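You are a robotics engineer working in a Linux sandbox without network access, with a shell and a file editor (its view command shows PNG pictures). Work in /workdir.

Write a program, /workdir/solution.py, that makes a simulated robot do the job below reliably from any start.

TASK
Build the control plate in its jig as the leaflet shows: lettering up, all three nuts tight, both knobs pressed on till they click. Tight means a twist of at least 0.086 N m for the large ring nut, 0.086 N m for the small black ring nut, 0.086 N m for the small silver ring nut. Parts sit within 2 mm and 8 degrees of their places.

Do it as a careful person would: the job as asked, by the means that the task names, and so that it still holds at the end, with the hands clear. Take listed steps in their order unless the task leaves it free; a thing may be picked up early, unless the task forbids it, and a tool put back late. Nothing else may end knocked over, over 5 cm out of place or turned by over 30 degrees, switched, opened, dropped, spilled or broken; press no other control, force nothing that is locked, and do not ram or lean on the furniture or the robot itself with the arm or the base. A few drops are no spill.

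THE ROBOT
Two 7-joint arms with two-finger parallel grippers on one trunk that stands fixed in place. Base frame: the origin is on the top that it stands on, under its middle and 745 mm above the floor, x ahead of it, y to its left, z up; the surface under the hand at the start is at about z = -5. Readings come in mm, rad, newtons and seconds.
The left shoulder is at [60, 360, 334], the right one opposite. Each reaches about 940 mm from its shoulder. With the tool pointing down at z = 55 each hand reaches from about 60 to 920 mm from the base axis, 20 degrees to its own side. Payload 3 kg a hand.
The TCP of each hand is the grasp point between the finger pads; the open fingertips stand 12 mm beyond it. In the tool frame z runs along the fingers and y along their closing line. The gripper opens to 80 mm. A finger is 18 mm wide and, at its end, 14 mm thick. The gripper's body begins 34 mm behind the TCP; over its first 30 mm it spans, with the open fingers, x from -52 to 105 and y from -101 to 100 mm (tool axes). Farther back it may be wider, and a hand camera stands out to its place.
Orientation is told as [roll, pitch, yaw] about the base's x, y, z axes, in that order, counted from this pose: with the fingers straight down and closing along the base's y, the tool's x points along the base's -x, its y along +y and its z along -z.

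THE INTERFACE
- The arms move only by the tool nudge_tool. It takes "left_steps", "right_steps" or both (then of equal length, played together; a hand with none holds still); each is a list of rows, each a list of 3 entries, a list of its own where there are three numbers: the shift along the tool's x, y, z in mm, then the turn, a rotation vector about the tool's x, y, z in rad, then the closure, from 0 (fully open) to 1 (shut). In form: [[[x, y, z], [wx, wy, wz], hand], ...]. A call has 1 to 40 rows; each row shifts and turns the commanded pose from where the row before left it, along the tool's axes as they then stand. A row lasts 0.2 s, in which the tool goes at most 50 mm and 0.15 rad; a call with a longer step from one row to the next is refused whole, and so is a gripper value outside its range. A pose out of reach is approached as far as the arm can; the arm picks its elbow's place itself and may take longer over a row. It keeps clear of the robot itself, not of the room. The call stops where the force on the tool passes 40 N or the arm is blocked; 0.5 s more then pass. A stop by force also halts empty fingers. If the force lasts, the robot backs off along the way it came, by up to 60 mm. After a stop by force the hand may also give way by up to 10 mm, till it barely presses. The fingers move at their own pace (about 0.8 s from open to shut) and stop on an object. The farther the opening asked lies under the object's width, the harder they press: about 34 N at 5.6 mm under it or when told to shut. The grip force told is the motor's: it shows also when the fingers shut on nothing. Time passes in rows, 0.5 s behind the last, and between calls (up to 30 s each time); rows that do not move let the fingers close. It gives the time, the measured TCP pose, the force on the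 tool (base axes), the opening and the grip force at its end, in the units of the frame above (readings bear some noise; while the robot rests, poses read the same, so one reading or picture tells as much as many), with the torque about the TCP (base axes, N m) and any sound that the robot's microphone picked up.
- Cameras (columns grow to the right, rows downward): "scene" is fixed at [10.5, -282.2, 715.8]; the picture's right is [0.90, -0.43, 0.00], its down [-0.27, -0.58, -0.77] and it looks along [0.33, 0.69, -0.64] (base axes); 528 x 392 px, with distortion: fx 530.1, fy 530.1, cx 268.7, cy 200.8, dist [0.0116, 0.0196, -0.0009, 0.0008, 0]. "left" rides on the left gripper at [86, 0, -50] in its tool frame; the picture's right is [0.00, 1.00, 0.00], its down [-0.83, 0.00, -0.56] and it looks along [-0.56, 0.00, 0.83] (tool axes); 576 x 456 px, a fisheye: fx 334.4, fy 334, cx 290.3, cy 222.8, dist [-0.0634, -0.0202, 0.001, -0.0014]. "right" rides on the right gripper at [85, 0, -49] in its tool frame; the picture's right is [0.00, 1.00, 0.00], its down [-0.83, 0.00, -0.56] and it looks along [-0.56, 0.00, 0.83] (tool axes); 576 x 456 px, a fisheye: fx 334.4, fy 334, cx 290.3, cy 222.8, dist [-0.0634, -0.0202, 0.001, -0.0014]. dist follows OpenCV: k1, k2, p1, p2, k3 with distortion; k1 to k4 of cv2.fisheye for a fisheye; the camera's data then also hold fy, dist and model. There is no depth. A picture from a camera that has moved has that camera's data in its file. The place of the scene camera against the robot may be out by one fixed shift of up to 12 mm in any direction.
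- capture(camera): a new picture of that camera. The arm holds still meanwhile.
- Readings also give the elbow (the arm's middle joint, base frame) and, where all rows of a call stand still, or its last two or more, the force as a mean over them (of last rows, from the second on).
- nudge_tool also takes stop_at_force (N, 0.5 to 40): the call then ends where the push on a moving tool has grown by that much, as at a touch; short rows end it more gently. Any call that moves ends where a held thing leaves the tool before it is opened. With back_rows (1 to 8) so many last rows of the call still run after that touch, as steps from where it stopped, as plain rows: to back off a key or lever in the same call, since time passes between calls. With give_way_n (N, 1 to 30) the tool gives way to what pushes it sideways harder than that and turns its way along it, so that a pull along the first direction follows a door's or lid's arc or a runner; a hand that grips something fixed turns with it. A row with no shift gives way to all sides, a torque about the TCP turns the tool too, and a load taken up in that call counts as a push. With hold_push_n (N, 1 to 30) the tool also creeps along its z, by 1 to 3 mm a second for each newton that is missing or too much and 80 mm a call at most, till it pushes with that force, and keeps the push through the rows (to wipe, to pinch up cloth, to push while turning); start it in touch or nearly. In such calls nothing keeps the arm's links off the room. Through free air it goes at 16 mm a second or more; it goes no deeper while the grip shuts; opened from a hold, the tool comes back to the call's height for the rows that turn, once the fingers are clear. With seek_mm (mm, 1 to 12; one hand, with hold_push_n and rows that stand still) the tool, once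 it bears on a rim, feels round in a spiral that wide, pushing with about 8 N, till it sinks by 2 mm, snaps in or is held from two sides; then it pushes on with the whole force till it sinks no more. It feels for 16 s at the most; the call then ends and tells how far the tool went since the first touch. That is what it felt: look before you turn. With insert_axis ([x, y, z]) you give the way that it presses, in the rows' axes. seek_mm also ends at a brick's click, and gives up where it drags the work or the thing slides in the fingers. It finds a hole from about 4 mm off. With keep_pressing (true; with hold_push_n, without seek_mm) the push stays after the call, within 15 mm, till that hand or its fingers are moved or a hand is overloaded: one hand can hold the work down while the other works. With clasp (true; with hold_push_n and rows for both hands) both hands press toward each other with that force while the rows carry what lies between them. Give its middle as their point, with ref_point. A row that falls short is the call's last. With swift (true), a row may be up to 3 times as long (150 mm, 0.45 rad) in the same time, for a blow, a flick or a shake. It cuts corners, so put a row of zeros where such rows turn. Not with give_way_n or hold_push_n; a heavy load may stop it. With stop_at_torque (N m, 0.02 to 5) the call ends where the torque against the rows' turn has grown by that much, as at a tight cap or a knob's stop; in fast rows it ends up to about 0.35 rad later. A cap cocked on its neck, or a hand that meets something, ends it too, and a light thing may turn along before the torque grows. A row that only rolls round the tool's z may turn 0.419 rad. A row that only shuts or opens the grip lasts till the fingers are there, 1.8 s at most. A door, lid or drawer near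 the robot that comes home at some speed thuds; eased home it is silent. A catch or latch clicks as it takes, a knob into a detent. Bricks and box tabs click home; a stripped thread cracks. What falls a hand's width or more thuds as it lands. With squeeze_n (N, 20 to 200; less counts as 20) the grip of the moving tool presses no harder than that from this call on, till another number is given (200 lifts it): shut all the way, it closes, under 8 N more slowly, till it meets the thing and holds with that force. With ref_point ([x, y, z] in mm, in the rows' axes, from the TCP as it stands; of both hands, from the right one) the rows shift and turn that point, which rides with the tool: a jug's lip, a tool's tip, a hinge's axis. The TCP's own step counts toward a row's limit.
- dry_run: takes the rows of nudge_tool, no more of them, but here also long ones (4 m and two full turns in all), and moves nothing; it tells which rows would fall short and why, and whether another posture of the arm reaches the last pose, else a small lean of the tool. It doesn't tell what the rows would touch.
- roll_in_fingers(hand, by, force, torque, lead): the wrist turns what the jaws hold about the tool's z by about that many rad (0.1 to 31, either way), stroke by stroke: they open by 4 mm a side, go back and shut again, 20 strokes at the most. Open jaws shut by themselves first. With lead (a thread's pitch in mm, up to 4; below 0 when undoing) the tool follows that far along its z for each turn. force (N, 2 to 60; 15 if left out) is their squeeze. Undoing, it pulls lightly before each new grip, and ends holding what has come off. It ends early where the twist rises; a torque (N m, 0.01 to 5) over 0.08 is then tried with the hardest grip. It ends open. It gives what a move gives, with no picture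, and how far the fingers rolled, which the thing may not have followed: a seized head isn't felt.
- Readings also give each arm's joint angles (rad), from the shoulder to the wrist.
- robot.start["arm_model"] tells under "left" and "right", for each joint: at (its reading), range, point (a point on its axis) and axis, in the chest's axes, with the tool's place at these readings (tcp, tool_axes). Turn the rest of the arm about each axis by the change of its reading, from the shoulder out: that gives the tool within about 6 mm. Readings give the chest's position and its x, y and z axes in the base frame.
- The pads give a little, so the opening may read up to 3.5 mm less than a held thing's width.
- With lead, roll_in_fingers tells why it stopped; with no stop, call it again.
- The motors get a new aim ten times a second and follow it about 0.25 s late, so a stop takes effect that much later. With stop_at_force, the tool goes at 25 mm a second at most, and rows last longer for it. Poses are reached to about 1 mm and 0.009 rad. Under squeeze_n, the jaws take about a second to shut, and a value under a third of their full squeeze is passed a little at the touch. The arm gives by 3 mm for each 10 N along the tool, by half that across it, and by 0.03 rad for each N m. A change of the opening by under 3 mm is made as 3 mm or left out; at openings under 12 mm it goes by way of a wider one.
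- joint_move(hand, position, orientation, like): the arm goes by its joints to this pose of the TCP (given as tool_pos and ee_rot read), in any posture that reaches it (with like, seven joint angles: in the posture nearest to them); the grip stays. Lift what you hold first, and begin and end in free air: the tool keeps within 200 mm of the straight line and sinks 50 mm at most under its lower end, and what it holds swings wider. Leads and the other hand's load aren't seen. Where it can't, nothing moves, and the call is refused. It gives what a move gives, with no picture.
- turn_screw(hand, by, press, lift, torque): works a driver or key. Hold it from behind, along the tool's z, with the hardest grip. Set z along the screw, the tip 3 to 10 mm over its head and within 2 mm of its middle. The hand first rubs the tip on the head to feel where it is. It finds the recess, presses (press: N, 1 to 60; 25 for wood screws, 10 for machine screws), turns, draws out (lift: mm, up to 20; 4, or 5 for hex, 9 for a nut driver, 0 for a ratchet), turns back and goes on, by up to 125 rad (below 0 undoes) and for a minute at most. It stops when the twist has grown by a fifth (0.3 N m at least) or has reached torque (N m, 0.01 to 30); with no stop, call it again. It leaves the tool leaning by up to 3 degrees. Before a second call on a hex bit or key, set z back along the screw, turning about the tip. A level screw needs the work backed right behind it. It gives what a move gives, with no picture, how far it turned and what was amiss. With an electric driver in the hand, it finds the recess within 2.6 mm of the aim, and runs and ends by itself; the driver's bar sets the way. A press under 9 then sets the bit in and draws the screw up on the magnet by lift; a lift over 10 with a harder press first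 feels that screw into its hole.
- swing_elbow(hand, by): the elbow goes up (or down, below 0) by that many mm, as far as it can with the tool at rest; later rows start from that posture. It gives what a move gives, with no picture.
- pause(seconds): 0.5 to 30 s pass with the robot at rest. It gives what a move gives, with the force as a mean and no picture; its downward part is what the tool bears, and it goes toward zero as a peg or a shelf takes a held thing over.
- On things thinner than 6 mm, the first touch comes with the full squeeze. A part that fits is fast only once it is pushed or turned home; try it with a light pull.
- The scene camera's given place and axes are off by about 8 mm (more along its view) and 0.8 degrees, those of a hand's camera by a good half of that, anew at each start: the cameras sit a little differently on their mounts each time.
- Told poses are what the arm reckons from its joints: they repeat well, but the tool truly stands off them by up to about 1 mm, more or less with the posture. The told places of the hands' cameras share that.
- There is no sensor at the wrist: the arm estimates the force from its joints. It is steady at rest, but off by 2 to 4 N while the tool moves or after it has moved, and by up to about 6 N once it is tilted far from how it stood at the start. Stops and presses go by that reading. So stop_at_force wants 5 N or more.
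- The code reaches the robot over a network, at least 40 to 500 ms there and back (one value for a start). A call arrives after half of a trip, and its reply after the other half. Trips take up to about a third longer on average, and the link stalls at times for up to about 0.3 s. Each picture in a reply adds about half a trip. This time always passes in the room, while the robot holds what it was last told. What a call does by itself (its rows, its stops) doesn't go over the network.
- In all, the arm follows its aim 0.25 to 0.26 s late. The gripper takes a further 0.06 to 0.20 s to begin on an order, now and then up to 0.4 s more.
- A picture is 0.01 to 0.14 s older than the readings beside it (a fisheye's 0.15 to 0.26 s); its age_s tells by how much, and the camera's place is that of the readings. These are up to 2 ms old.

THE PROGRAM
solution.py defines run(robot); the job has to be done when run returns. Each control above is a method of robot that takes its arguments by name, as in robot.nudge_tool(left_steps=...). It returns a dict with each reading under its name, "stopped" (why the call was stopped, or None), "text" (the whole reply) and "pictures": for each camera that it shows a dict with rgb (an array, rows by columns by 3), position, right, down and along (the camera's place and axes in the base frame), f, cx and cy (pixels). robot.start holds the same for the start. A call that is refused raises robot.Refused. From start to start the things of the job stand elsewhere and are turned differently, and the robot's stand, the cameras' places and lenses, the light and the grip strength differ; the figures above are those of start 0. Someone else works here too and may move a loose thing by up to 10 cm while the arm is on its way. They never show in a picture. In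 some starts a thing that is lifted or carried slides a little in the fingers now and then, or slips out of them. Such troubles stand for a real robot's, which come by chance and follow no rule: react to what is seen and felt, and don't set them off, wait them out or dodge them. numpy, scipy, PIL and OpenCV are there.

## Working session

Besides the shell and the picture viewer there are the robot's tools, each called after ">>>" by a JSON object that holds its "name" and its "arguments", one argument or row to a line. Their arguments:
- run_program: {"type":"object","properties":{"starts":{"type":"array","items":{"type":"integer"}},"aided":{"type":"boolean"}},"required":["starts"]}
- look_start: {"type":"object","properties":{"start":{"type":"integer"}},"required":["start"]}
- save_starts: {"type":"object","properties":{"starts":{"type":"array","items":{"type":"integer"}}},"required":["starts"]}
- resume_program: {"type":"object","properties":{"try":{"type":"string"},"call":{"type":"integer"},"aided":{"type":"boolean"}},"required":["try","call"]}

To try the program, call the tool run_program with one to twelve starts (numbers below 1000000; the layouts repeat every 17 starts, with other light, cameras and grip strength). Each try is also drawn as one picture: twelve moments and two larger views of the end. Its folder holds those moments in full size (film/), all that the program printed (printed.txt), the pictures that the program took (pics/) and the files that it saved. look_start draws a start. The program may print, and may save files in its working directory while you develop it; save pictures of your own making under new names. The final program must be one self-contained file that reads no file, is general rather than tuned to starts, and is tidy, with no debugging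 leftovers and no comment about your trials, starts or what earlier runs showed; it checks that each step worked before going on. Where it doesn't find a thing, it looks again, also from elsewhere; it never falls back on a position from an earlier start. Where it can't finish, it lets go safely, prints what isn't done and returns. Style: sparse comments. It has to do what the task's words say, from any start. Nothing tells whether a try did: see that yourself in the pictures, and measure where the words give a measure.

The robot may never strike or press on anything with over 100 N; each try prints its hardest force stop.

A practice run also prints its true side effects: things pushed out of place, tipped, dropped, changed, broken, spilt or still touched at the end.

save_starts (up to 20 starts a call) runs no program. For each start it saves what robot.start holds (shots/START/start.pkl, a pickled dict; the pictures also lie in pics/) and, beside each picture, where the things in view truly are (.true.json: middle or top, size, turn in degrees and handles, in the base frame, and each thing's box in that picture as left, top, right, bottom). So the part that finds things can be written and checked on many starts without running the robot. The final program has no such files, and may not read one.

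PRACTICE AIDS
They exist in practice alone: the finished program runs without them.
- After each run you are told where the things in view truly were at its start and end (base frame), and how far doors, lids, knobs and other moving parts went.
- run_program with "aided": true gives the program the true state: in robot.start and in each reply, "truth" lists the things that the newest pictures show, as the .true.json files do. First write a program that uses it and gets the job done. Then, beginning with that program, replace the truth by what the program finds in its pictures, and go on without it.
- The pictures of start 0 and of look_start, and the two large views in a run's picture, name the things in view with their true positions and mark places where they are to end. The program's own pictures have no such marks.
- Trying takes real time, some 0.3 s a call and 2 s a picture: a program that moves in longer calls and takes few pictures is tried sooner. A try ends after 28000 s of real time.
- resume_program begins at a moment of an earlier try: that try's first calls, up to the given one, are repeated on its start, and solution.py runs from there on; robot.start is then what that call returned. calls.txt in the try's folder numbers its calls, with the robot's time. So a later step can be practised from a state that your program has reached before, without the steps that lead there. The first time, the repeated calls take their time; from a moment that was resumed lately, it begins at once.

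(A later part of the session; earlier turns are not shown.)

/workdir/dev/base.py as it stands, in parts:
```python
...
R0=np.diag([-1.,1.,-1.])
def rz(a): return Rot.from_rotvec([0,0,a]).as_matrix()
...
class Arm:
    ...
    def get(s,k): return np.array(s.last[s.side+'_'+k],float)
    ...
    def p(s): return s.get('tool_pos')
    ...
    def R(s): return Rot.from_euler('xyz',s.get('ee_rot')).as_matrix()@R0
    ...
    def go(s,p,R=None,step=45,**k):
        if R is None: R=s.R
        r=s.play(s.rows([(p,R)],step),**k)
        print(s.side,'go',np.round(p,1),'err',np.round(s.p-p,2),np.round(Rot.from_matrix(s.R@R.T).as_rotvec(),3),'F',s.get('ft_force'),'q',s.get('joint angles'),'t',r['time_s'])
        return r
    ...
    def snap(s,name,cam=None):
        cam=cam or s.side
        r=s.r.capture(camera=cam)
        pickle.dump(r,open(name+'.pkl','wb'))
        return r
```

View /workdir/runs/003_start0/film.png

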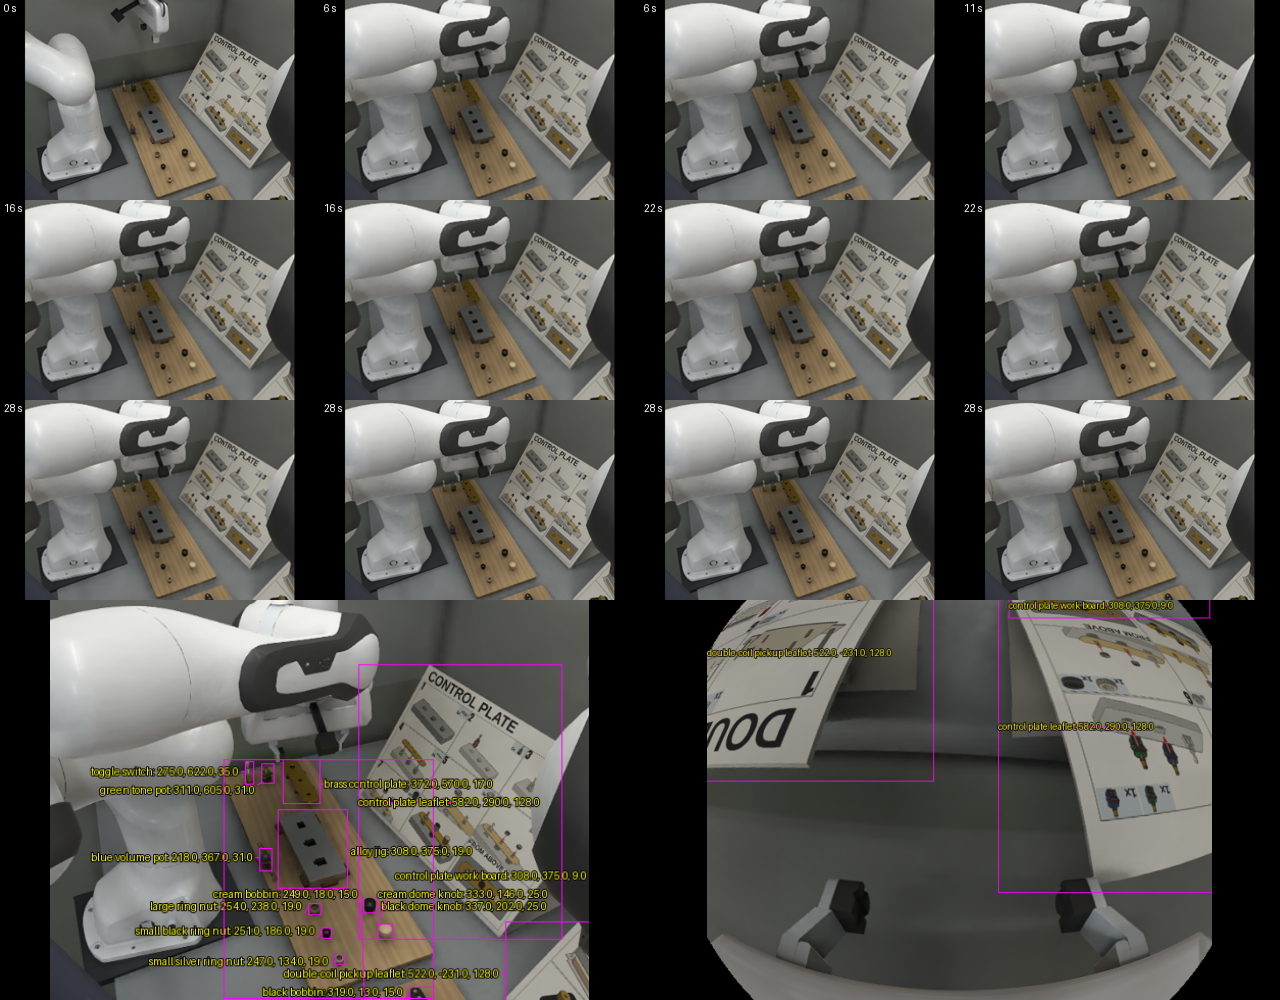

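```bash
cd /workdir; cat > dev/e3.py <<'EOF'
import time
def run(robot):
    np.set_printoptions(precision=3,suppress=True,linewidth=200)
    L=Arm(robot,'left'); Rr=Arm(robot,'right')
    def Y(a): return rz(np.radians(a))@R0
    def dry(A,p,R):
        w=Rot.from_matrix(A.R.T@R).as_rotvec()
        d=robot.dry_run(**{A.side+'_steps':[[(A.R.T@(np.array(p)-A.p)).tolist(),w.tolist(),0]]})
        t=d['text']
        return ('A' if 'another posture' in t else 't' if 'it does with' in t else '-' if 'no clear' in t else '?' if 'fall short' in t else 'D'),t
    for y in [250,300,350,400,450,500]:
        print('right',y,dry(Rr,[280,y,50],Y(0)))
    Rr.go([450,-250,380],Y(0))
    for z in [30,120]:
        for r in [110,140,170,200,230,260,290,330]:
            print(z,r,' '.join(dry(L,[60+r,360,z],Y(a))[0] for a in [0,45,90,135,179,-135,-90,-45]))
EOF
cat dev/base.py dev/e3.py > solution.py
```

```text
(no output)
```

>>> {"name": "run_program", "arguments": {
  "starts": [0],
  "aided": true
}}

```text
start 0: the program ran to its end; ended at 19 s after 135 calls; force stops 0; side effects: none; picture: runs/004_start0/film.png
truly, at the start (base frame, mm): toggle switch middle [275.0, 622.0, 35.0], turned -94.0 degrees; blue volume pot middle [218.0, 367.0, 31.0], turned -11.0 degrees; green tone pot middle [311.0, 605.0, 31.0], turned 22.0 degrees; brass control plate middle [372.0, 570.0, 17.0], turned -94.0 degrees; large ring nut middle [254.0, 238.0, 19.0], turned -94.0 degrees; small black ring nut middle [251.0, 186.0, 19.0], turned -94.0 degrees; black dome knob middle [337.0, 202.0, 25.0], turned -94.0 degrees; small silver ring nut middle [247.0, 134.0, 19.0], turned -94.0 degrees; cream dome knob middle [333.0, 146.0, 25.0], turned -94.0 degrees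; control plate leaflet middle [582.0, 290.0, 128.0], turned -85.0 degrees; alloy jig middle [308.0, 375.0, 19.0], turned -94.0 degrees; double-coil pickup leaflet middle [522.0, -231.0, 128.0], turned -94.0 degrees; control plate work board middle [308.0, 375.0, 9.0], turned -94.0 degrees; black bobbin middle [319.0, 13.0, 15.0], turned -94.0 degrees; bar magnet middle [330.0, -88.0, 18.0], turned -94.0 degrees
truly, at the end (base frame, mm): toggle switch middle [275.0, 622.0, 35.0], turned -94.0 degrees; blue volume pot middle [218.0, 367.0, 31.0], turned -11.0 degrees; green tone pot middle [311.0, 605.0, 31.0], turned 22.0 degrees; brass control plate middle [372.0, 570.0, 17.0], turned -94.0 degrees; large ring nut middle [254.0, 238.0, 19.0], turned -94.0 degrees; small black ring nut middle [251.0, 186.0, 19.0], turned -94.0 degrees; black dome knob middle [337.0, 202.0, 25.0], turned -94.0 degrees; small silver ring nut middle [247.0, 134.0, 19.0], turned -94.0 degrees; cream dome knob middle [333.0, 146.0, 25.0], turned -94.0 degrees; double-coil pickup leaflet middle [522.0, -231.0, 128.0], turned -94.0 degrees; alloy jig middle [308.0, 375.0, 19.0], turned -94.0 degrees; control plate work board middle [308.0, 375.0, 9.0], turned -94.0 degrees; pickup base plate middle [269.0, -214.0, 34.0], turned -94.0 degrees; control plate leaflet middle [582.0, 290.0, 128.0], turned -85.0 degrees; bar magnet middle [330.0, -88.0, 18.0], turned -94.0 degrees; humbucker work board middle [269.0, -214.0, 10.0], turned -94.0 degrees
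right 250 ('D', 'every row is in reach')
right 300 ('D', 'every row is in reach')
right 350 ('D', 'every row is in reach')
right 400 ('A', 'right hand would fall short: row 1 (row 1: the arm would meet the other arm; short by 104.0 mm and 0.0 rad; another posture of the arm reaches the last pose)')
right 450 ('-', 'right hand would fall short: row 1 (row 1: the arm would meet the other arm; short by 141.0 mm and 0.0 rad; no clear posture reaches the last pose from here)')
right 500 ('-', 'right hand would fall short: row 1 (row 1: the arm is stretched; short by 154.0 mm and 0.0 rad; no clear posture reaches the last pose from here)')
right go [ 450 -250  380] err [-1.  -0.2 -0.8] [ 0.006 -0.002 -0.002] F [ 3.   1.6 -0.2] q [ 0.326 -0.476 -0.047  2.429 -0.017  1.185  0.293] t 2.9
30 110 - - - - - - - -
30 140 - t - - t t - -
30 170 t t t t A A t A
30 200 t A t A A A t A
30 230 A A A A A A A A
30 260 A A A A A A A A
30 290 D D D D D D D D
30 330 D D D D D D D D
120 110 - - - - - - - -
120 140 - t - - A t - -
120 170 t A A A A A t A
120 200 A A A A A A A A
120 230 A A A A A A A A
120 260 A A A A A A A A
120 290 D D D D A D D D
120 330 D D D D A D D D
```

```bash
cd /workdir; cat > dev/kin2.py <<'EOF'
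import numpy as np
SHOULDER=np.array([60.,360.,334.])
LIM=np.array([[-2.86234, 2.86234], [-1.72788, 1.72788], [-2.86234, 2.86234], [0.10472, 3.03687], [-2.86234, 2.86234], [-0.57596, 3.12414], [-3.64774, 2.07694]])
def RZ(a):
    a=np.asarray(a,float); c,s,o=np.cos(a),np.sin(a),np.zeros_like(a)
    return np.stack([c,-s,o,s,c,o,o,o,o+1],-1).reshape(a.shape+(3,3))
def RY(a):
    a=np.asarray(a,float); c,s,o=np.cos(a),np.sin(a),np.zeros_like(a)
    return np.stack([c,o,s,o,o+1,o,-s,o,c],-1).reshape(a.shape+(3,3))
UPPER=np.array([82.5,0,316]); FORE=np.array([-82.5,0,384]); HAND=np.array([-88.,0,207])
def frames(q):
    q=np.atleast_2d(q); R=[np.tile(np.eye(3),(len(q),1,1))]
    for i in range(7): R.append(R[-1]@(RY(q[:,i]) if i%2 else RZ(-q[:,i])))
    s=np.tile(SHOULDER,(len(q),1)); e=s+R[3]@UPPER; w=e+R[4]@FORE; t=w+R[6]@HAND
    return np.stack(R,1),np.stack([s,s,s,e,e,w,w,t],1)
def wrap(a): return (a+np.pi)%(2*np.pi)-np.pi
def postures(p,R,n=140):
    q7=np.linspace(*LIM[6],n); R6=R@RZ(q7); v=SHOULDER-(p-R6@HAND)
    a,b=np.linalg.norm(UPPER),np.linalg.norm(FORE)
    out=[]
    with np.errstate(invalid='ignore'):
        q4=np.arccos(((v**2).sum(1)-a*a-b*b)/(2*a*b))+np.arctan2(UPPER[0],UPPER[2])-np.arctan2(FORE[0],FORE[2])
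        v4=-RY(-q4)@UPPER-FORE; v6=np.einsum('nij,ni->nj',R6,v)
        for s in (1,-1):
            q6=wrap(-np.arctan2(v6[:,0],v6[:,2])+s*np.arccos(v4[:,2]/np.hypot(v6[:,0],v6[:,2])))
            v5=np.einsum('nij,nj->ni',RY(q6),v6)
            q5=wrap(np.arctan2(v5[:,1],v5[:,0])-np.arctan2(v4[:,1],v4[:,0]))
            R3=R6@(RY(q4)@RZ(-q5)@RY(q6)).transpose(0,2,1)
            for t in (1,-1):
                out.append(np.stack([-np.arctan2(t*R3[:,1,2],t*R3[:,0,2]),t*np.arccos(R3[:,2,2]),-np.arctan2(t*R3[:,2,1],-t*R3[:,2,0]),q4,q5,q6,q7],1))
    q=np.vstack(out)
    return q[((q>=LIM[:,0])&(q<=LIM[:,1])).all(1)]
BALLS=np.array([[0,0,0,-290,78],[0,-60,0,-284,90],[0,0,0,-220,66],
[1,0,65,0,64],[1,0,50,-50,60],[1,0,15,-110,60],[1,0,0,-170,58],
[2,0,-65,0,64],[2,0,0,0,62],[2,0,-50,50,60],[2,0,-15,110,60],[2,0,0,170,58],
[3,-82,0,-90,58],[3,0,-55,0,56],[4,0,55,0,56],[4,-82,0,90,58],
[5,0,0,-220,58],[5,0,-50,-170,48],[5,0,-85,-110,32],[5,0,-90,-60,36],[5,0,-72,0,58],
[6,0,0,0,52],[6,-88,0,-35,48],[6,-88,0,15,48],
[7,0,0,-135,48],[7,-55,0,-125,32],
[7,0,-72,-62,30],[7,0,-36,-62,30],[7,0,0,-62,30],[7,0,36,-62,30],[7,0,72,-62,30],
[7,0,-70,-95,33],[7,0,70,-95,33],[7,0,-35,-95,33],[7,0,35,-95,33],[7,-30,0,-60,22],[7,88,0,-56,20],[7,55,0,-75,15]],float)
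LINK=BALLS[:,0].astype(int)
def balls(q):
    R,P=frames(q)
    return P[:,LINK]+np.einsum('nkij,kj->nki',R[:,LINK],BALLS[:,1:4])
def selfclear(q):
    c=balls(q); a=LINK<=2; b=LINK>=5
    return (np.linalg.norm(c[:,a,None]-c[:,None,b],axis=-1)-BALLS[a,4][:,None]-BALLS[b,4]).min((1,2))
def dexterity(q):
    R,P=frames(q)
    A=np.stack([R[:,i+1,:,1] if i%2 else -R[:,i+1,:,2] for i in range(7)],1)
    O=P[:,[0,0,0,3,5,5,7]]
    J=np.concatenate([np.cross(A,P[:,7:]-O)/300,A],2)
    return np.linalg.svd(J,compute_uv=False)[:,-1]
def cost(q):
    m=np.minimum(q-LIM[:,0],LIM[:,1]-q)
    R,P=frames(q)
    return (np.maximum(0,1-m/[.5,.4,.5,.25,.5,.4,.6])**2).sum(1)*2+np.maximum(0,1-selfclear(q)/70)**2*4+np.maximum(0,1-dexterity(q)/.3)**2*3+((P[:,3,1]-360)/300)**2+((660-P[:,3,2])/300)**2
def best(p,R,near=None,w=0.1):
    q=postures(np.array(p,float),R)
    if not len(q): return None
    c=cost(q)+(0 if near is None else w*((q-near)**2).sum(1))
    return q[c.argmin()]
EOF
cd dev; python3 -c "
from kin2 import *
from base import *
np.set_printoptions(precision=2,suppress=True,linewidth=150)
q=np.array([[-0.813,-1.229,0.883,3.032,0.859,1.304,0.716]]);print(frames(q)[1][0,-1],selfclear(q))
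for z in [40,140]:
  for r in [400,350,300,260,220,180,150]:
    for yaw in [0,90,180,-90]:
        q=best([60+r,360,z],rz(np.radians(yaw))@R0)
        print(z,r,yaw,q,cost(q[None]),selfclear(q),dexterity(q),frames(q)[1][0,3])
"

```

```text
[308.29 378.48 231.14] [53.68]
40 400 0 [-0.02  0.29  0.01  2.69 -0.02  0.16  0.02] [0.27] [114.69] [0.21] [229.66 362.09 613.06]
40 400 90 [ 0.07  0.29 -0.05  2.69  0.1   0.16  1.5 ] [0.28] [114.8] [0.21] [229.63 351.65 612.96]
40 400 180 [-0.07  0.29  0.05  2.69 -0.1   0.16 -3.07] [0.28] [114.8] [0.21] [229.63 368.35 612.96]
40 400 -90 [ 0.02  0.29 -0.01  2.69  0.02  0.16 -1.59] [0.27] [114.69] [0.21] [229.66 357.91 613.06]
40 350 0 [-1.86 -0.53  2.15  2.71  1.32  0.45 -0.93] [0.53] [112.09] [0.24] [182.02 188.28 583.57]
40 350 90 [-1.84 -0.54  2.14  2.71  1.33  0.47  0.64] [0.52] [112.28] [0.24] [180.44 183.88 581.26]
40 350 180 [ 1.84 -0.54 -2.14  2.71 -1.33  0.47 -2.21] [0.6] [60.58] [0.24] [180.44 536.12 581.26]
40 350 -90 [ 1.27  0.52 -0.98  2.71  1.31  0.44 -2.49] [0.53] [111.9] [0.23] [183.48 192.43 585.66]
40 300 0 [ 1.39  0.46 -1.02  2.84  1.44  0.39 -1.01] [0.81] [95.09] [0.19] [160.99 196.13 597.84]
40 300 90 [ 1.43  0.49 -1.05  2.83  1.46  0.42  0.55] [0.77] [95.3] [0.2] [157.43 188.   593.97]
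40 300 180 [ 0.35  0.43 -0.51  2.52 -2.44 -0.32 -0.81] [0.81] [136.43] [0.18] [257.93 330.97 592.15]
40 300 -90 [ 0.35  0.43 -0.52  2.52 -2.43 -0.32  0.76] [0.82] [127.26] [0.18] [257.9  330.65 592.14]
40 260 0 [-0.26  0.34  0.45  2.65  2.44 -0.23 -2.29] [1.02] [81.69] [0.14] [239.76 371.05 606.45]
40 260 90 [-0.26  0.34  0.45  2.65  2.45 -0.23 -0.72] [1.02] [88.74] [0.14] [239.81 370.92 606.42]
40 260 180 [ 0.26  0.34 -0.45  2.65 -2.45 -0.23 -0.85] [1.02] [113.25] [0.14] [239.81 349.08 606.42]
40 260 -90 [ 0.26  0.34 -0.45  2.65 -2.44 -0.23  0.72] [1.02] [88.74] [0.14] [239.76 348.95 606.45]
40 220 0 [-0.11  0.27  0.34  2.78  2.46 -0.14 -2.25] [2.04] [43.87] [0.1] [220.85 350.59 618.08]
40 220 90 [ 0.11  0.27 -0.34  2.78 -2.47 -0.14 -2.45] [1.77] [50.96] [0.1] [221.04 369.28 617.98]
40 220 180 [-0.11  0.27  0.34  2.78  2.47 -0.14  0.88] [1.48] [74.7] [0.1] [221.04 350.72 617.98]
40 220 -90 [ 0.11  0.27 -0.34  2.78 -2.46 -0.14  0.68] [1.78] [50.96] [0.1] [220.84 369.41 618.08]
40 180 0 [ 0.1   0.21  0.16  2.89  2.55 -0.06 -2.29] [5.38] [7.68] [0.08] [203.12 332.05 626.23]
40 180 90 [ 0.1   0.21  0.16  2.88  2.55 -0.06 -0.72] [4.89] [12.66] [0.08] [203.27 332.28 626.18]
40 180 180 [-0.1   0.21 -0.16  2.88 -2.55 -0.06 -0.85] [3.21] [35.] [0.08] [203.27 387.72 626.18]
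40 180 -90 [-0.1   0.21 -0.16  2.89 -2.55 -0.06  0.72] [4.89] [12.66] [0.08] [203.12 387.95 626.23]
40 150 0 [ 0.37  0.17 -0.03  2.98  2.55  0.01 -2.21] [9.9] [-21.44] [0.08] [186.42 313.9  631.58]
40 150 90 [ 0.36  0.17 -0.03  2.98  2.55  0.01 -0.64] [9.26] [-17.08] [0.08] [186.64 314.24 631.54]
40 150 180 [-0.36  0.17  0.03  2.98 -2.55  0.01 -0.93] [6.52] [5.01] [0.08] [186.64 405.76 631.54]
40 150 -90 [-0.37  0.17  0.03  2.98 -2.55  0.01  0.64] [9.26] [-17.08] [0.08] [186.42 406.1  631.58]
140 400 0 [ 0.21 -0.05 -0.22  2.73 -0.02  0.46  0.02] [0.] [109.78] [0.31] [126.66 363.85 653.69]
140 400 90 [-0.35 -0.05  0.35  2.73  0.04  0.46  1.54] [0.03] [109.8] [0.29] [126.66 353.63 653.65]
140 400 180 [ 0.35 -0.05 -0.35  2.73 -0.04  0.46 -3.11] [0.03] [109.8] [0.29] [126.66 366.37 653.65]
140 400 -90 [-0.21 -0.05  0.22  2.73  0.02  0.46 -1.59] [0.] [109.78] [0.31] [126.66 356.15 653.69]
140 350 0 [-0.43 -0.2   0.48  2.88  0.21  0.45 -0.15] [0.29] [88.77] [0.29] [ 84.06 329.26 658.25]
140 350 90 [-0.44 -0.2   0.49  2.88  0.22  0.45  1.42] [0.29] [88.82] [0.29] [ 84.04 328.03 658.13]
140 350 180 [ 0.44 -0.2  -0.49  2.88 -0.22  0.45 -2.99] [0.29] [88.82] [0.29] [ 84.04 391.97 658.13]
140 350 -90 [ 0.43 -0.2  -0.48  2.88 -0.21  0.45 -1.42] [0.29] [88.77] [0.29] [ 84.06 390.74 658.25]
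140 300 0 [-0.94 -0.66  1.22  2.96  1.02  0.74 -0.68] [1.37] [64.51] [0.32] [ 20.94 175.22 600.44]
140 300 90 [ 2.2   0.67 -1.91  2.96  1.03  0.75  0.88] [1.37] [64.68] [0.32] [ 20.57 172.57 598.53]
140 300 180 [ 0.53 -0.4  -0.7   3.01 -0.54  0.5  -2.78] [1.75] [62.85] [0.33] [ 32.11 437.6  650.01]
140 300 -90 [ 2.17  0.72 -1.88  2.95  1.08  0.8  -2.29] [1.37] [65.63] [0.32] [ 18.51 158.33 587.52]
140 260 0 [-1.4   0.32  1.59  2.67  2.53 -0.57 -2.41] [2.79] [84.29] [0.17] [157.83 441.02 634.88]
140 260 90 [-1.4   0.33  1.6   2.67  2.49 -0.58 -0.81] [2.77] [63.56] [0.18] [158.38 446.17 633.26]
140 260 180 [-1.74 -0.33  1.54  2.67 -2.49 -0.58 -0.76] [2.8] [61.29] [0.18] [158.38 273.83 633.26]
140 260 -90 [-1.74 -0.32  1.55  2.67 -2.53 -0.57  0.84] [2.82] [63.6] [0.17] [157.83 278.98 634.88]
140 220 0 [-1.67  0.36  1.9   2.81  2.46 -0.56 -2.29] [3.07] [43.44] [0.18] [129.5  453.36 639.15]
140 220 90 [-1.47 -0.35  1.24  2.81 -2.47 -0.55 -2.41] [3.56] [33.86] [0.18] [129.25 268.36 639.73]
140 220 180 [-1.67  0.35  1.9   2.81  2.47 -0.55  0.84] [4.08] [25.94] [0.18] [129.25 451.64 639.73]
140 220 -90 [-1.47 -0.36  1.24  2.81 -2.46 -0.56  0.72] [3.56] [33.83] [0.18] [129.5  266.63 639.15]
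140 180 0 [-2.15  0.28  2.34  2.9   2.7  -0.48 -2.54] [5.11] [18.54] [0.18] [ 92.44 419.11 653.56]
140 180 90 [-0.84 -0.24  0.7   2.89 -2.8  -0.46 -2.04] [4.89] [26.39] [0.18] [ 91.21 315.47 656.03]
140 180 180 [-0.74 -0.22  0.62  2.88 -2.85 -0.46 -0.39] [5.61] [20.71] [0.19] [ 90.72 323.22 657.06]
140 180 -90 [-0.86 -0.24  0.71  2.89 -2.79 -0.46  1.09] [4.91] [25.61] [0.18] [ 91.29 314.27 655.86]
140 150 0 [-2.19  0.39  2.45  3.01  2.61 -0.5  -2.37] [8.63] [-8.23] [0.23] [ 67.78 439.89 650.57]
140 150 90 [-0.82 -0.34  0.61  2.99 -2.71 -0.47 -2.21] [7.78] [-1.24] [0.23] [ 65.35 296.52 654.32]
140 150 180 [-0.6  -0.3   0.45  2.97 -2.85 -0.45 -0.44] [7.18] [8.89] [0.23] [ 63.11 318.25 657.9 ]
140 150 -90 [-0.83 -0.35  0.62  2.99 -2.7  -0.48  0.92] [7.77] [-1.24] [0.23] [ 65.52 295.18 654.05]
```

```bash
cd /workdir; cat >> dev/base.py <<'EOF'
    def jm(s,p,R,w=0.1):
        q0=s.get('joint angles'); q=best(p,R,q0,w)
        try:
            s.last=s.r.joint_move(hand=s.side,position=list(map(float,p)),orientation=Rot.from_matrix(R@R0).as_euler('xyz').tolist(),like=q.tolist())
        except s.r.Refused as e:
            print('REFUSED',np.round(p),q0,q,e); return False
        print('jm',np.round(p,1),'err',np.round(s.p-p,2),np.round(Rot.from_matrix(s.R@R.T).as_rotvec(),3),'F',s.get('ft_force'),'q',q,'dq',s.get('joint angles')-q,'clear',selfclear(q),'t',s.last['time_s'],s.last['stopped'])
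        return True
np.set_printoptions(precision=3,suppress=True,linewidth=200)
def Y(a): return rz(np.radians(a))@R0
EOF
cat > dev/e2.py <<'EOF'
def run(robot):
    L=Arm(robot,'left')
    T={t['name']:t for t in robot.start['truth']}
    def at(n,dz,yaw,name,off=(0,0)):
        c=np.array(T[n]['centre'])+[off[0],off[1],dz]
        if L.jm(c,Y(yaw)) and name!='x': L.snap(name)
    L.jm(np.array([420,375,200]),Y(-170)); L.snap('top180')
    at('alloy jig',100,180,'jig180h')
    at('alloy jig',45,180,'jig180')
    for k in range(3): L.go([308,375,45],Y(180))
    L.snap('jig180l')
    L.go([308,375,90],Y(180))
    at('alloy jig',65,-90,'jig-90')
    at('blue volume pot',45,-90,'blue-90',(0,20))
    at('blue volume pot',45,170,'blue170',(20,0))
    at('blue volume pot',15,170,'blue170l',(20,0))
    at('blue volume pot',60,170,'blue170h',(20,0))
    at('large ring nut',70,180,'x')
    at('large ring nut',20,180,'lrn',(0,0))
    at('small black ring nut',20,180,'sbn',(0,0))
    at('small silver ring nut',20,180,'ssn',(0,0))
    at('cream dome knob',50,180,'x')
    at('cream dome knob',28,180,'ck',(0,0))
    at('black dome knob',28,180,'bk',(0,0))
    at('black dome knob',80,180,'x',(-20,0))
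    at('brass control plate',90,180,'plateh',(-20,0))
    at('brass control plate',60,180,'plate',(-10,0))
    at('toggle switch',50,180,'sw180',(10,0))
    at('toggle switch',50,-90,'sw-90',(0,-10))
    at('toggle switch',50,0,'sw0',(-10,0))
    L.snap('sc','scene')
EOF
cat dev/kin2.py dev/base.py dev/e2.py > solution.py
```

```text
(no output)
```

>>> {"name": "run_program", "arguments": {
  "starts": [0],
  "aided": true
}}

```text
start 0: the program ran to its end; ended at 50 s after 43 calls; force stops 3, the hardest at 48 N; side effects: none; picture: runs/005_start0/film.png
truly, at the start (base frame, mm): toggle switch middle [275.0, 622.0, 35.0], turned -94.0 degrees; blue volume pot middle [218.0, 367.0, 31.0], turned -11.0 degrees; green tone pot middle [311.0, 605.0, 31.0], turned 22.0 degrees; brass control plate middle [372.0, 570.0, 17.0], turned -94.0 degrees; large ring nut middle [254.0, 238.0, 19.0], turned -94.0 degrees; small black ring nut middle [251.0, 186.0, 19.0], turned -94.0 degrees; black dome knob middle [337.0, 202.0, 25.0], turned -94.0 degrees; small silver ring nut middle [247.0, 134.0, 19.0], turned -94.0 degrees; cream dome knob middle [333.0, 146.0, 25.0], turned -94.0 degrees; control plate leaflet middle [582.0, 290.0, 128.0], turned -85.0 degrees; alloy jig middle [308.0, 375.0, 19.0], turned -94.0 degrees; double-coil pickup leaflet middle [522.0, -231.0, 128.0], turned -94.0 degrees; control plate work board middle [308.0, 375.0, 9.0], turned -94.0 degrees; black bobbin middle [319.0, 13.0, 15.0], turned -94.0 degrees; bar magnet middle [330.0, -88.0, 18.0], turned -94.0 degrees
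truly, at the end (base frame, mm): toggle switch middle [275.0, 622.0, 35.0], turned -94.0 degrees; blue volume pot middle [218.0, 367.0, 31.0], turned -11.0 degrees; green tone pot middle [311.0, 605.0, 31.0], turned 22.0 degrees; brass control plate middle [372.0, 570.0, 17.0], turned -94.0 degrees; large ring nut middle [254.0, 238.0, 19.0], turned -94.0 degrees; small black ring nut middle [251.0, 186.0, 19.0], turned -94.0 degrees; black dome knob middle [337.0, 202.0, 25.0], turned -94.0 degrees; small silver ring nut middle [247.0, 134.0, 19.0], turned -94.0 degrees; cream dome knob middle [333.0, 146.0, 25.0], turned -94.0 degrees; alloy jig middle [308.0, 375.0, 19.0], turned -94.0 degrees; control plate work board middle [308.0, 375.0, 9.0], turned -94.0 degrees; control plate leaflet middle [582.0, 290.0, 128.0], turned -85.0 degrees; double-coil pickup leaflet middle [522.0, -231.0, 128.0], turned -94.0 degrees; black bobbin middle [319.0, 13.0, 15.0], turned -94.0 degrees; bar magnet middle [330.0, -88.0, 18.0], turned -94.0 degrees
-0.301  0.059] dq [ 0.054  0.012 -0.067  0.012  0.079 -0.015 -0.089] clear [133.643] t 31.3 None
jm [333. 146.  75.] err [ 0.  -0.4  0.4] [-0.005  0.005  0.004] F [-1.  -0.4  1.6] q [ 1.217  0.466 -0.703  2.367 -2.488 -0.498 -0.023] dq [ 0.008  0.005 -0.016  0.003  0.025 -0.008 -0.028] clear [154.347] t 32.6 None
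jm [333. 146.  53.] err [ 0.3 -0.3 -0.1] [-0.004  0.001  0.004] F [-2.3  0.   1.8] q [ 1.125  0.503 -0.611  2.363 -2.452 -0.449 -0.065] dq [ 0.027  0.008 -0.038  0.007  0.05  -0.01  -0.05 ] clear [154.869] t 33.6 None
jm [337. 202.  53.] err [ 0.1  0.2 -0.3] [-0.005  0.001  0.002] F [-0.5 -1.   1.5] q [ 0.958  0.441 -0.594  2.459 -2.464 -0.39  -0.229] dq [ 0.018  0.006 -0.031  0.009  0.052 -0.006 -0.059] clear [143.812] t 34.9 None
jm [317. 202. 105.] err [-0.2  0.1 -0.2] [-0.002 -0.002  0.002] F [-1.  -0.5  0.9] q [ 1.412  0.358 -1.032  2.535 -2.479 -0.511 -0.188] dq [-0.004 -0.004  0.004  0.003 -0.005  0.005  0.005] clear [134.597] t 36.6 None
jm [352. 570. 107.] err [-0.1  0.2  0.2] [-0.002 -0.002  0.004] F [-0.5  0.2  0.9] q [ 0.796 -0.475 -1.636  2.773 -1.     0.573 -3.071] dq [-0.002 -0.01  -0.001 -0.001 -0.011  0.006  0.008] clear [48.38] t 41.4 None
jm [362. 570.  77.] err [ 0.3 -0.4  0.1] [ 0.    -0.002  0.004] F [-0.1 -0.2  0.8] q [ 1.041 -0.532 -1.892  2.713 -1.156  0.554 -2.948] dq [-0.013 -0.021  0.011 -0.003 -0.02   0.017  0.016] clear [57.779] t 42.8 None
jm [285. 622.  85.] err [ 29.7 -24.4  -4.4] [ 0.021  0.007 -0.023] F [-0.6  0.1  2. ] q [ 0.606 -0.63  -1.753  2.774 -1.253  0.656 -3.154] dq [ 0.167  0.047 -0.041 -0.008 -0.007 -0.04   0.112] clear [33.785] t 44.4 stopped (left hand): the force on the tool passed its limit at 40 N (the readings are from after the stop); the commanded pose is now the measured one
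jm [275. 612.  85.] err [ 18.7 -23.5   0.3] [-0.081  0.069 -0.379] F [-1.3 -0.6  1.3] q [ 0.836  0.495 -1.412  2.828  1.168  0.535 -3.236] dq [ 0.021 -0.207 -0.033  0.013 -0.479 -0.064  0.04 ] clear [96.126] t 48.0 stopped (left hand): the force on the tool passed its limit at 48 N (the readings are from after the stop); the commanded pose is now the measured one
jm [265. 622.  85.] err [ 24.4 -31.9  -0.8] [-0.073  0.068 -1.437] F [-0.4 -0.8  0.9] q [ 0.812  0.596 -1.415  2.813  1.25   0.625 -1.753] dq [ 0.087 -0.21  -0.006  0.035 -0.402 -0.159 -1.019] clear [98.217] t 49.8 stopped (left hand): the force on the tool passed its limit at 40 N (the readings are from after the stop); the commanded pose is now the measured one
```

```bash
cd /workdir; cat runs/005_start0/printed.txt | head -16| cut -c1-260
```

```text
jm [420 375 200] err [ 0.3 -0.6 -0.3] [ 0.002  0.002 -0.004] F [-2.3 -1.   1.4] q [ 0.525 -0.409 -0.627  2.811 -0.37   0.702 -2.742] dq [ 0.006  0.002 -0.005 -0.001 -0.004  0.001  0.002] clear [98.485] t 4.5 None
jm [308. 375. 119.] err [ 0.   0.1 -0.2] [-0.001  0.    -0.   ] F [-0.7 -0.3  1.1] q [ 1.241  0.331 -1.513  2.727 -2.414 -0.509 -0.93 ] dq [-0.     0.006 -0.007  0.004  0.018 -0.004 -0.021] clear [59.086] t 8.2 None
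jm [308. 375.  64.] err [-0.3 -0.1 -0.1] [ 0.005  0.003 -0.   ] F [-0.5  0.   0.6] q [ 0.514  0.287 -0.78   2.715 -2.394 -0.297 -0.971] dq [-0.018 -0.003  0.035 -0.013 -0.056  0.002  0.072] clear [93.712] t 10.5 None
left go [308 375  45] err [ 0.4 -1.   0.8] [ 0.002 -0.003 -0.002] F [-0.4 -0.7  2.6] q [ 0.29   0.309 -0.567  2.719 -2.328 -0.225 -1.059] t 11.5
left go [308 375  45] err [ 0.3  1.  -0.4] [-0.007  0.    -0.002] F [-0.7  0.   2. ] q [ 0.251  0.312 -0.546  2.717 -2.32  -0.229 -1.084] t 12.3
left go [308 375  45] err [-0.4 -0.2 -0.3] [-0.002 -0.004  0.006] F [-0.7 -0.5  1.4] q [ 0.265  0.309 -0.552  2.723 -2.318 -0.222 -1.072] t 13.2
left go [308 375  90] err [-0.3  0.5 -0.1] [-0.002  0.003 -0.003] F [-1.4 -0.4  0. ] q [ 0.775  0.248 -1.012  2.698 -2.536 -0.375 -0.799] t 14.4
jm [308. 375.  84.] err [-0.2 -0.3 -0.1] [-0.002  0.    -0.   ] F [-1.   0.1  0.1] q [ 0.826  0.29  -1.095  2.726 -2.38  -0.378  0.594] dq [ 0.007  0.003 -0.012  0.004  0.017 -0.002 -0.02 ] clear [79.839] t 17.1 None
REFUSED [218. 387.  76.] [ 0.833  0.293 -1.107  2.73  -2.363 -0.38   0.574] [ 0.896  0.087 -1.287  2.951 -2.671 -0.186  0.718] it found no way there; nothing moved
jm [238. 367.  76.] err [-0.4  0.5  0.1] [ 0.001 -0.003 -0.001] F [-0.9  0.   1. ] q [ 0.835  0.117 -1.088  2.902 -2.627 -0.211 -0.93 ] dq [-0.172 -0.021  0.228 -0.017 -0.148  0.009  0.2  ] clear [23.222] t 20.3 None
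jm [238. 367.  46.] err [ 0.1 -0.2 -0.3] [ 0.005 -0.001 -0.002] F [-0.7 -1.7  1.2] q [-0.047  0.184 -0.251  2.895 -2.555 -0.082 -1.053] dq [ 0.019 -0.001 -0.016  0.004  0.012  0.005 -0.01 ] clear [35.133] t 22.4 None
REFUSED [238. 367.  91.] [-0.028  0.183 -0.267  2.899 -2.543 -0.077 -1.063] [ 1.427  0.195 -1.741  2.946 -2.434 -0.298 -1.177] it found no way there; nothing moved
jm [254. 238.  89.] err [ 0.2  0.3 -0.5] [-0.002  0.    -0.002] F [-1.4 -1.3  1. ] q [ 1.568  0.243 -1.219  2.779 -2.438 -0.357 -0.312] dq [-0.001  0.003 -0.008  0.007  0.022  0.001 -0.034] clear [65.688] t 26.2 None
jm [254. 238.  39.] err [-0.4 -0.2 -0.2] [ 0.004  0.001 -0.002] F [-0.8  0.   1.6] q [ 0.702  0.288 -0.356  2.747 -2.464 -0.159 -0.312] dq [ 0.021  0.002 -0.021  0.002  0.021 -0.003 -0.023] clear [93.585] t 28.4 None
jm [251. 186.  39.] err [-0.2 -0.1 -0.1] [ 0.004  0.001 -0.002] F [-1.1  0.5  0.1] q [ 0.983  0.343 -0.433  2.655 -2.451 -0.223 -0.106] dq [ 0.047  0.006 -0.057  0.01   0.07  -0.009 -0.079] clear [115.906] t 29.9 None
jm [247. 134.  39.] err [ 0.1  0.1 -0.2] [ 0.004  0.001 -0.004] F [-1.6 -0.3  1.4] q [ 1.213  0.414 -0.502  2.543 -2.43  -0.301  0.059] dq [ 0.054  0.012 -0.067  0.012  0.079 -0.015 -0.089] clear [133.643] t 31.3 None
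```

```bash
cd /workdir; cat > dev/mont.py <<'EOF'
import sys,pickle,numpy as np,cv2
def load(f):
    if f.endswith('.png'): return cv2.imread(f)
    d=pickle.load(open(f,'rb')); return list(d['pictures'].values())[0]['rgb'][:,:,::-1].copy()
def mont(ims,cols,out='/workdir/tmp/a.png'):
    h=max(i.shape[0] for i in ims); w=max(i.shape[1] for i in ims)
    ims=[cv2.copyMakeBorder(i,0,h-i.shape[0],0,w-i.shape[1],0) for i in ims]
    while len(ims)%cols: ims.append(ims[0]*0)
    cv2.imwrite(out,np.vstack([np.hstack(ims[i:i+cols]) for i in range(0,len(ims),cols)]))
if __name__=='__main__':
    d=sys.argv[1]; cols=int(sys.argv[2])
    mont([load(f'{d}/{n}'+('' if '.' in n else '.pkl')) for n in sys.argv[3:]],cols)
EOF
python3 dev/mont.py runs/005_start0 3 top180 jig180h jig180l jig-90 blue170 blue170l lrn sbn ck plate sw180 sc
```

```text
(no output)
```

View /workdir/tmp/a.png

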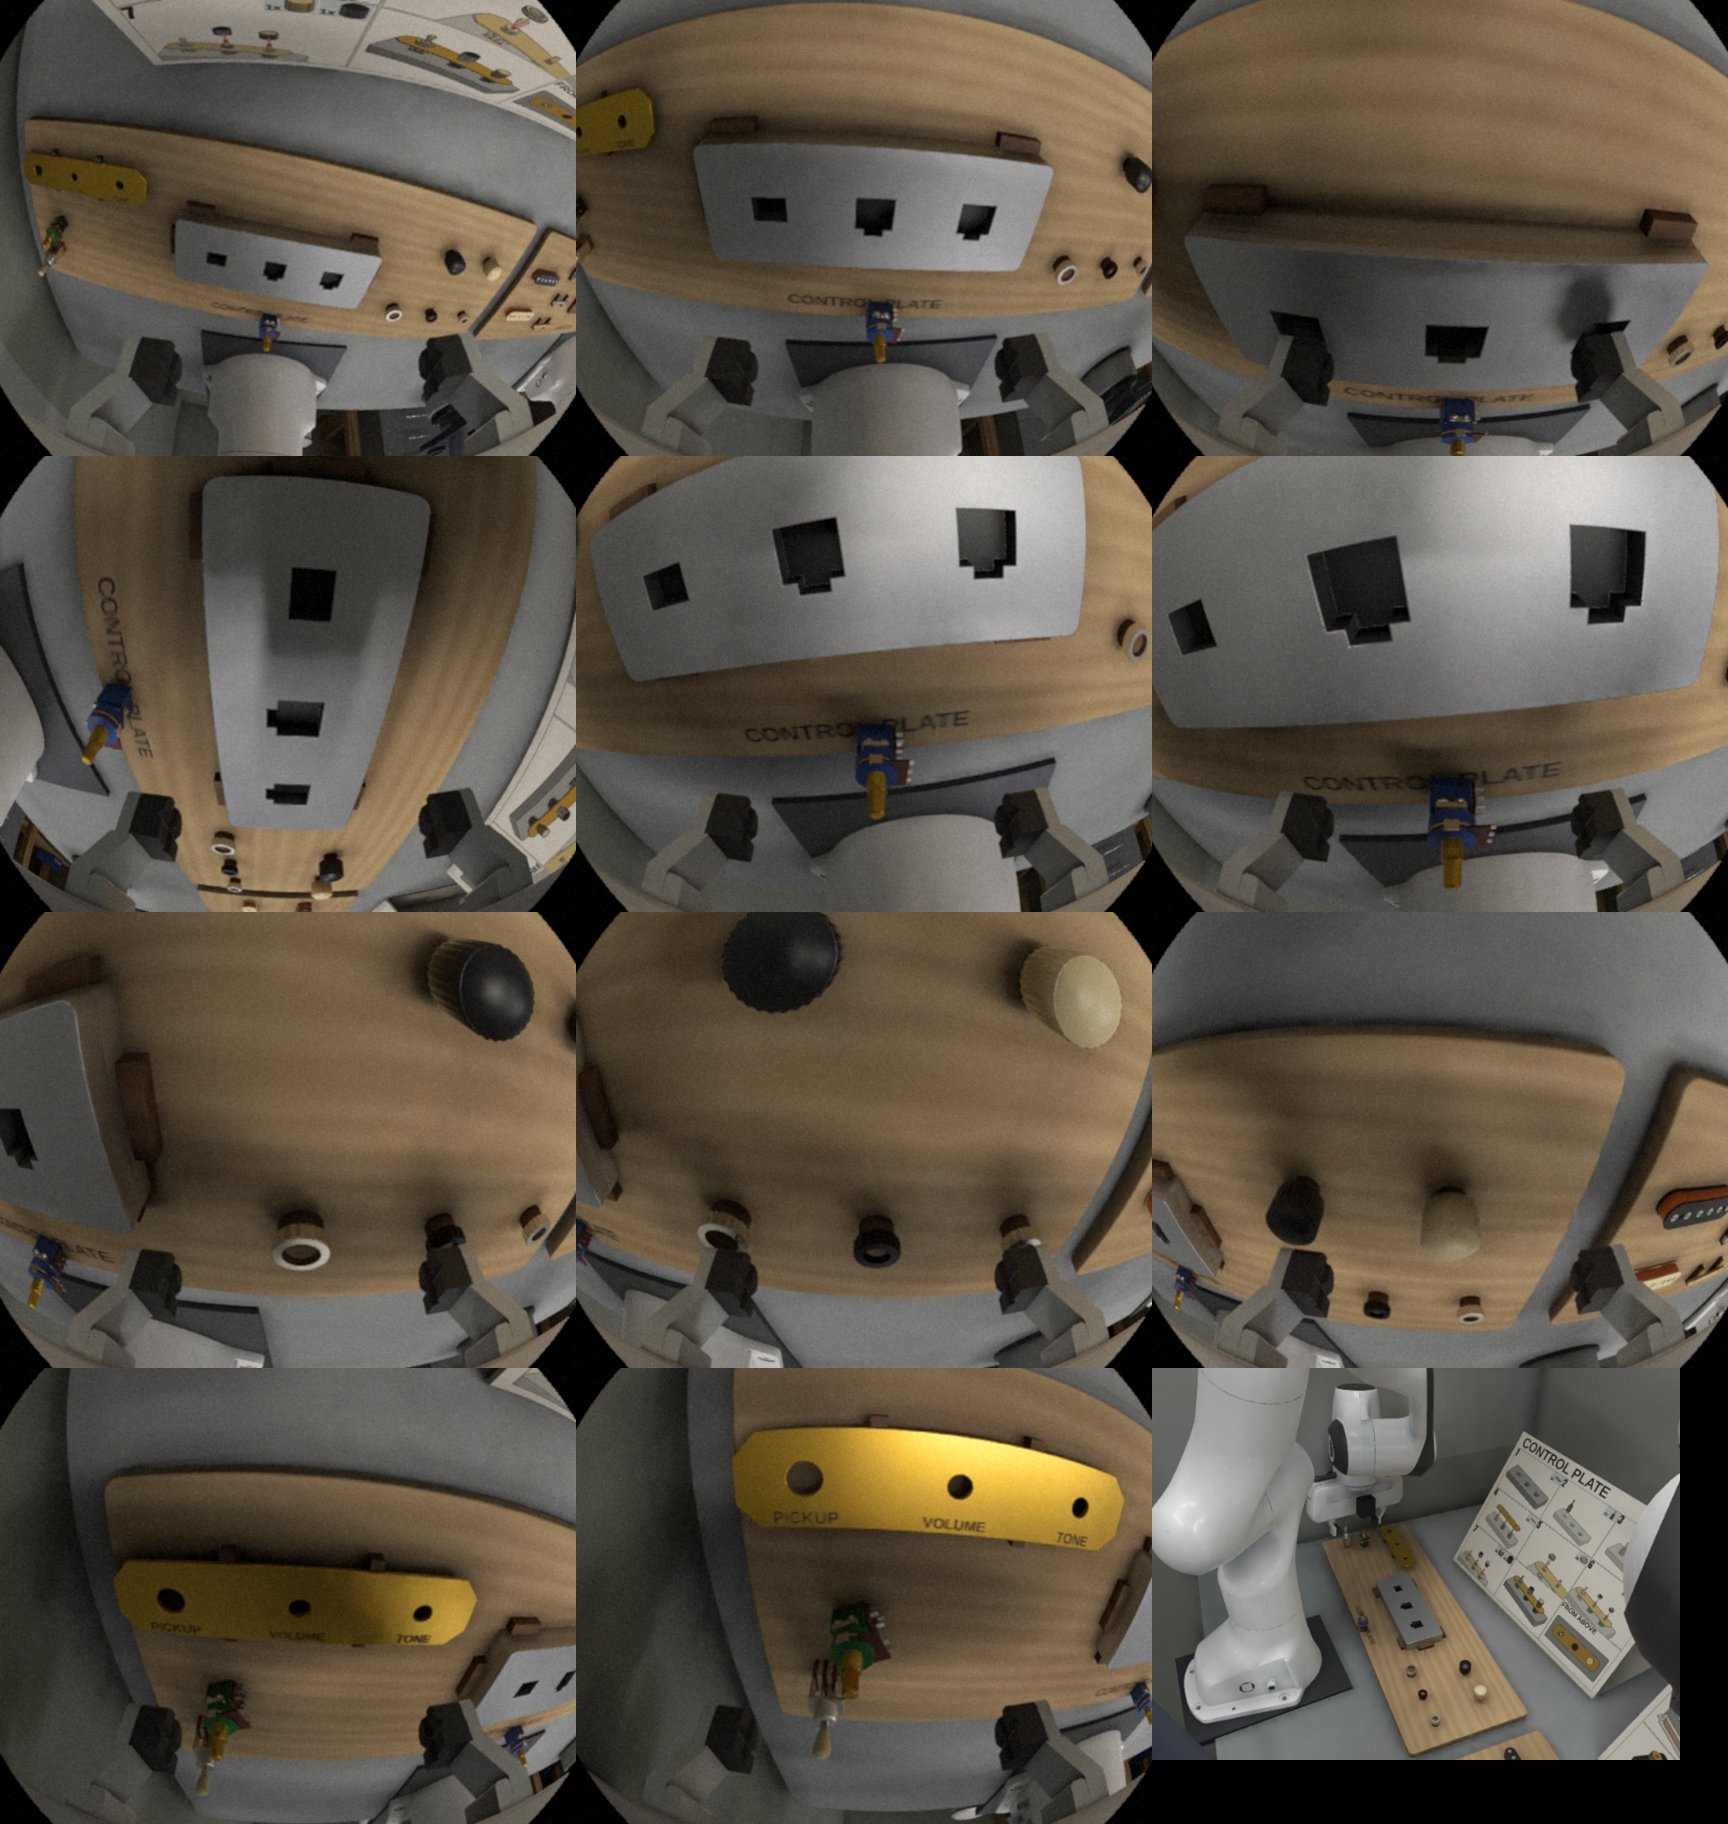

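```bash
cd /workdir; cat > dev/cam.py <<'EOF'
import numpy as np,cv2,json,pickle
class Cam:
    def __init__(s,pic):
        s.rgb=pic.get('rgb'); s.p=np.array(pic['position'],float); s.R=np.array([pic['right'],pic['down'],pic['along']],float).T
        s.f=np.array([pic['f'],pic.get('fy',pic['f'])]); s.c=np.array([pic['cx'],pic['cy']]); s.k=np.array(pic['dist']); s.fish=pic['model']=='fisheye'
    def proj(s,X):
        v=(np.asarray(X,float)-s.p)@s.R; k=s.k
        if s.fish:
            r=np.hypot(v[...,0],v[...,1])+1e-9; t=np.arctan2(r,v[...,2]); t2=t*t
            return v[...,:2]*(t*(1+t2*(k[0]+t2*(k[1]+t2*(k[2]+t2*k[3]))))/r)[...,None]*s.f+s.c
        x=v[...,:2]/v[...,2:]; r2=(x**2).sum(-1,keepdims=True)
        return x*(1+k[0]*r2+k[1]*r2*r2)*s.f+s.c
    def ray(s,uv):
        x=(np.asarray(uv,float)-s.c)/s.f; d=np.linalg.norm(x,axis=-1,keepdims=True)+1e-9; k=s.k; t=d.copy()
        if s.fish:
            for i in range(20): t2=t*t; t=d/(1+t2*(k[0]+t2*(k[1]+t2*(k[2]+t2*k[3]))))
            v=np.concatenate([x/d*np.sin(t),np.cos(t)],-1)
        else:
            for i in range(20): t=d/(1+k[0]*t*t+k[1]*t**4)
            v=np.concatenate([x/d*t,np.ones_like(t)],-1); v/=np.linalg.norm(v,axis=-1,keepdims=True)
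        return v@s.R.T
    def hit(s,uv,z):
        r=s.ray(uv); return s.p+r*((z-s.p[2])/r[...,2:])
def truth(s):
    T={}
    for c in ['scene','left','right']:
        for t in json.load(open(f'/workdir/shots/{s}/pics/000_{c}.true.json'))['things']: T[t['name']]=t
    return T
def start(s): return pickle.load(open(f'/workdir/shots/{s}/start.pkl','rb'))
EOF
cd dev; python3 -c "
from cam import *
from mont import mont
from kin2 import *
ims=[]
for s in [0,2,12,13,9,1,4,6]:
    T=truth(s); j=T['alloy jig']; o=np.array(j['centre']); o[2]=j['foot_top_z'][0]-14; A=RZ(np.radians(j['yaw']))
    for cam in (['scene'] if s not in (4,6) else ['left']):
        c=Cam(start(s)['pictures'][cam])
        gx,gy=np.meshgrid(np.arange(-420,500,1.5),np.arange(450,-400,-1.5))
        X=np.stack([gx,gy,gx*0],-1)@A.T+o; uv=c.proj(X).astype(np.float32)
        im=cv2.remap(c.rgb[:,:,::-1],uv[...,0],uv[...,1],cv2.INTER_LINEAR)
        for x in range(-400,500,100): cv2.line(im,(int((x+420)/1.5),0),(int((x+420)/1.5),20),(0,255,255))
        ims.append(im)
mont(ims,3)
for q in [[0.773,-0.583,-1.794,2.766,-1.26,0.616,-3.042],[0.857,0.288,-1.445,2.841,0.689,0.471,-3.196],[0.899,0.386,-1.421,2.848,0.848,0.466,-2.772]]:
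    c=balls(np.array([q]))[0]; A=RZ(np.radians(-94)); u=((c-[308,375,0])@A)[:,0]-BALLS[:,4]; i=u.argsort()[:3]; print(u[i],BALLS[i],c[i])
"
```

```text
[-323.3936995  -323.04784264 -288.43825383] [[  7.   0. -70. -95.  33.]
 [  7.   0. -72. -62.  30.]
 [  7.   0. -35. -95.  33.]] [[317.21560947 665.45839313 176.90542504]
 [317.04027228 668.13127819 143.95356709]
 [316.39015603 630.47531115 176.19648097]]
[-319.88993629 -284.90499965 -277.58138652] [[  7.  88.   0. -56.  20.]
 [  7.  55.   0. -75.  15.]
 [  6. -88.   0. -35.  48.]] [[330.05734427 674.07983719 132.88002549]
 [319.60877764 644.75231534 154.80544265]
 [313.54249481 604.75443188 325.91175326]]
[-320.40051187 -283.35558803 -264.97716993] [[  7.  88.   0. -56.  20.]
 [  7.  55.   0. -75.  15.]
 [  6. -88.   0. -35.  48.]] [[283.32995279 677.85915706 140.31888835]
 [289.38619589 645.312489   159.13474118]
 [311.67374401 592.25011285 325.27218259]]
```

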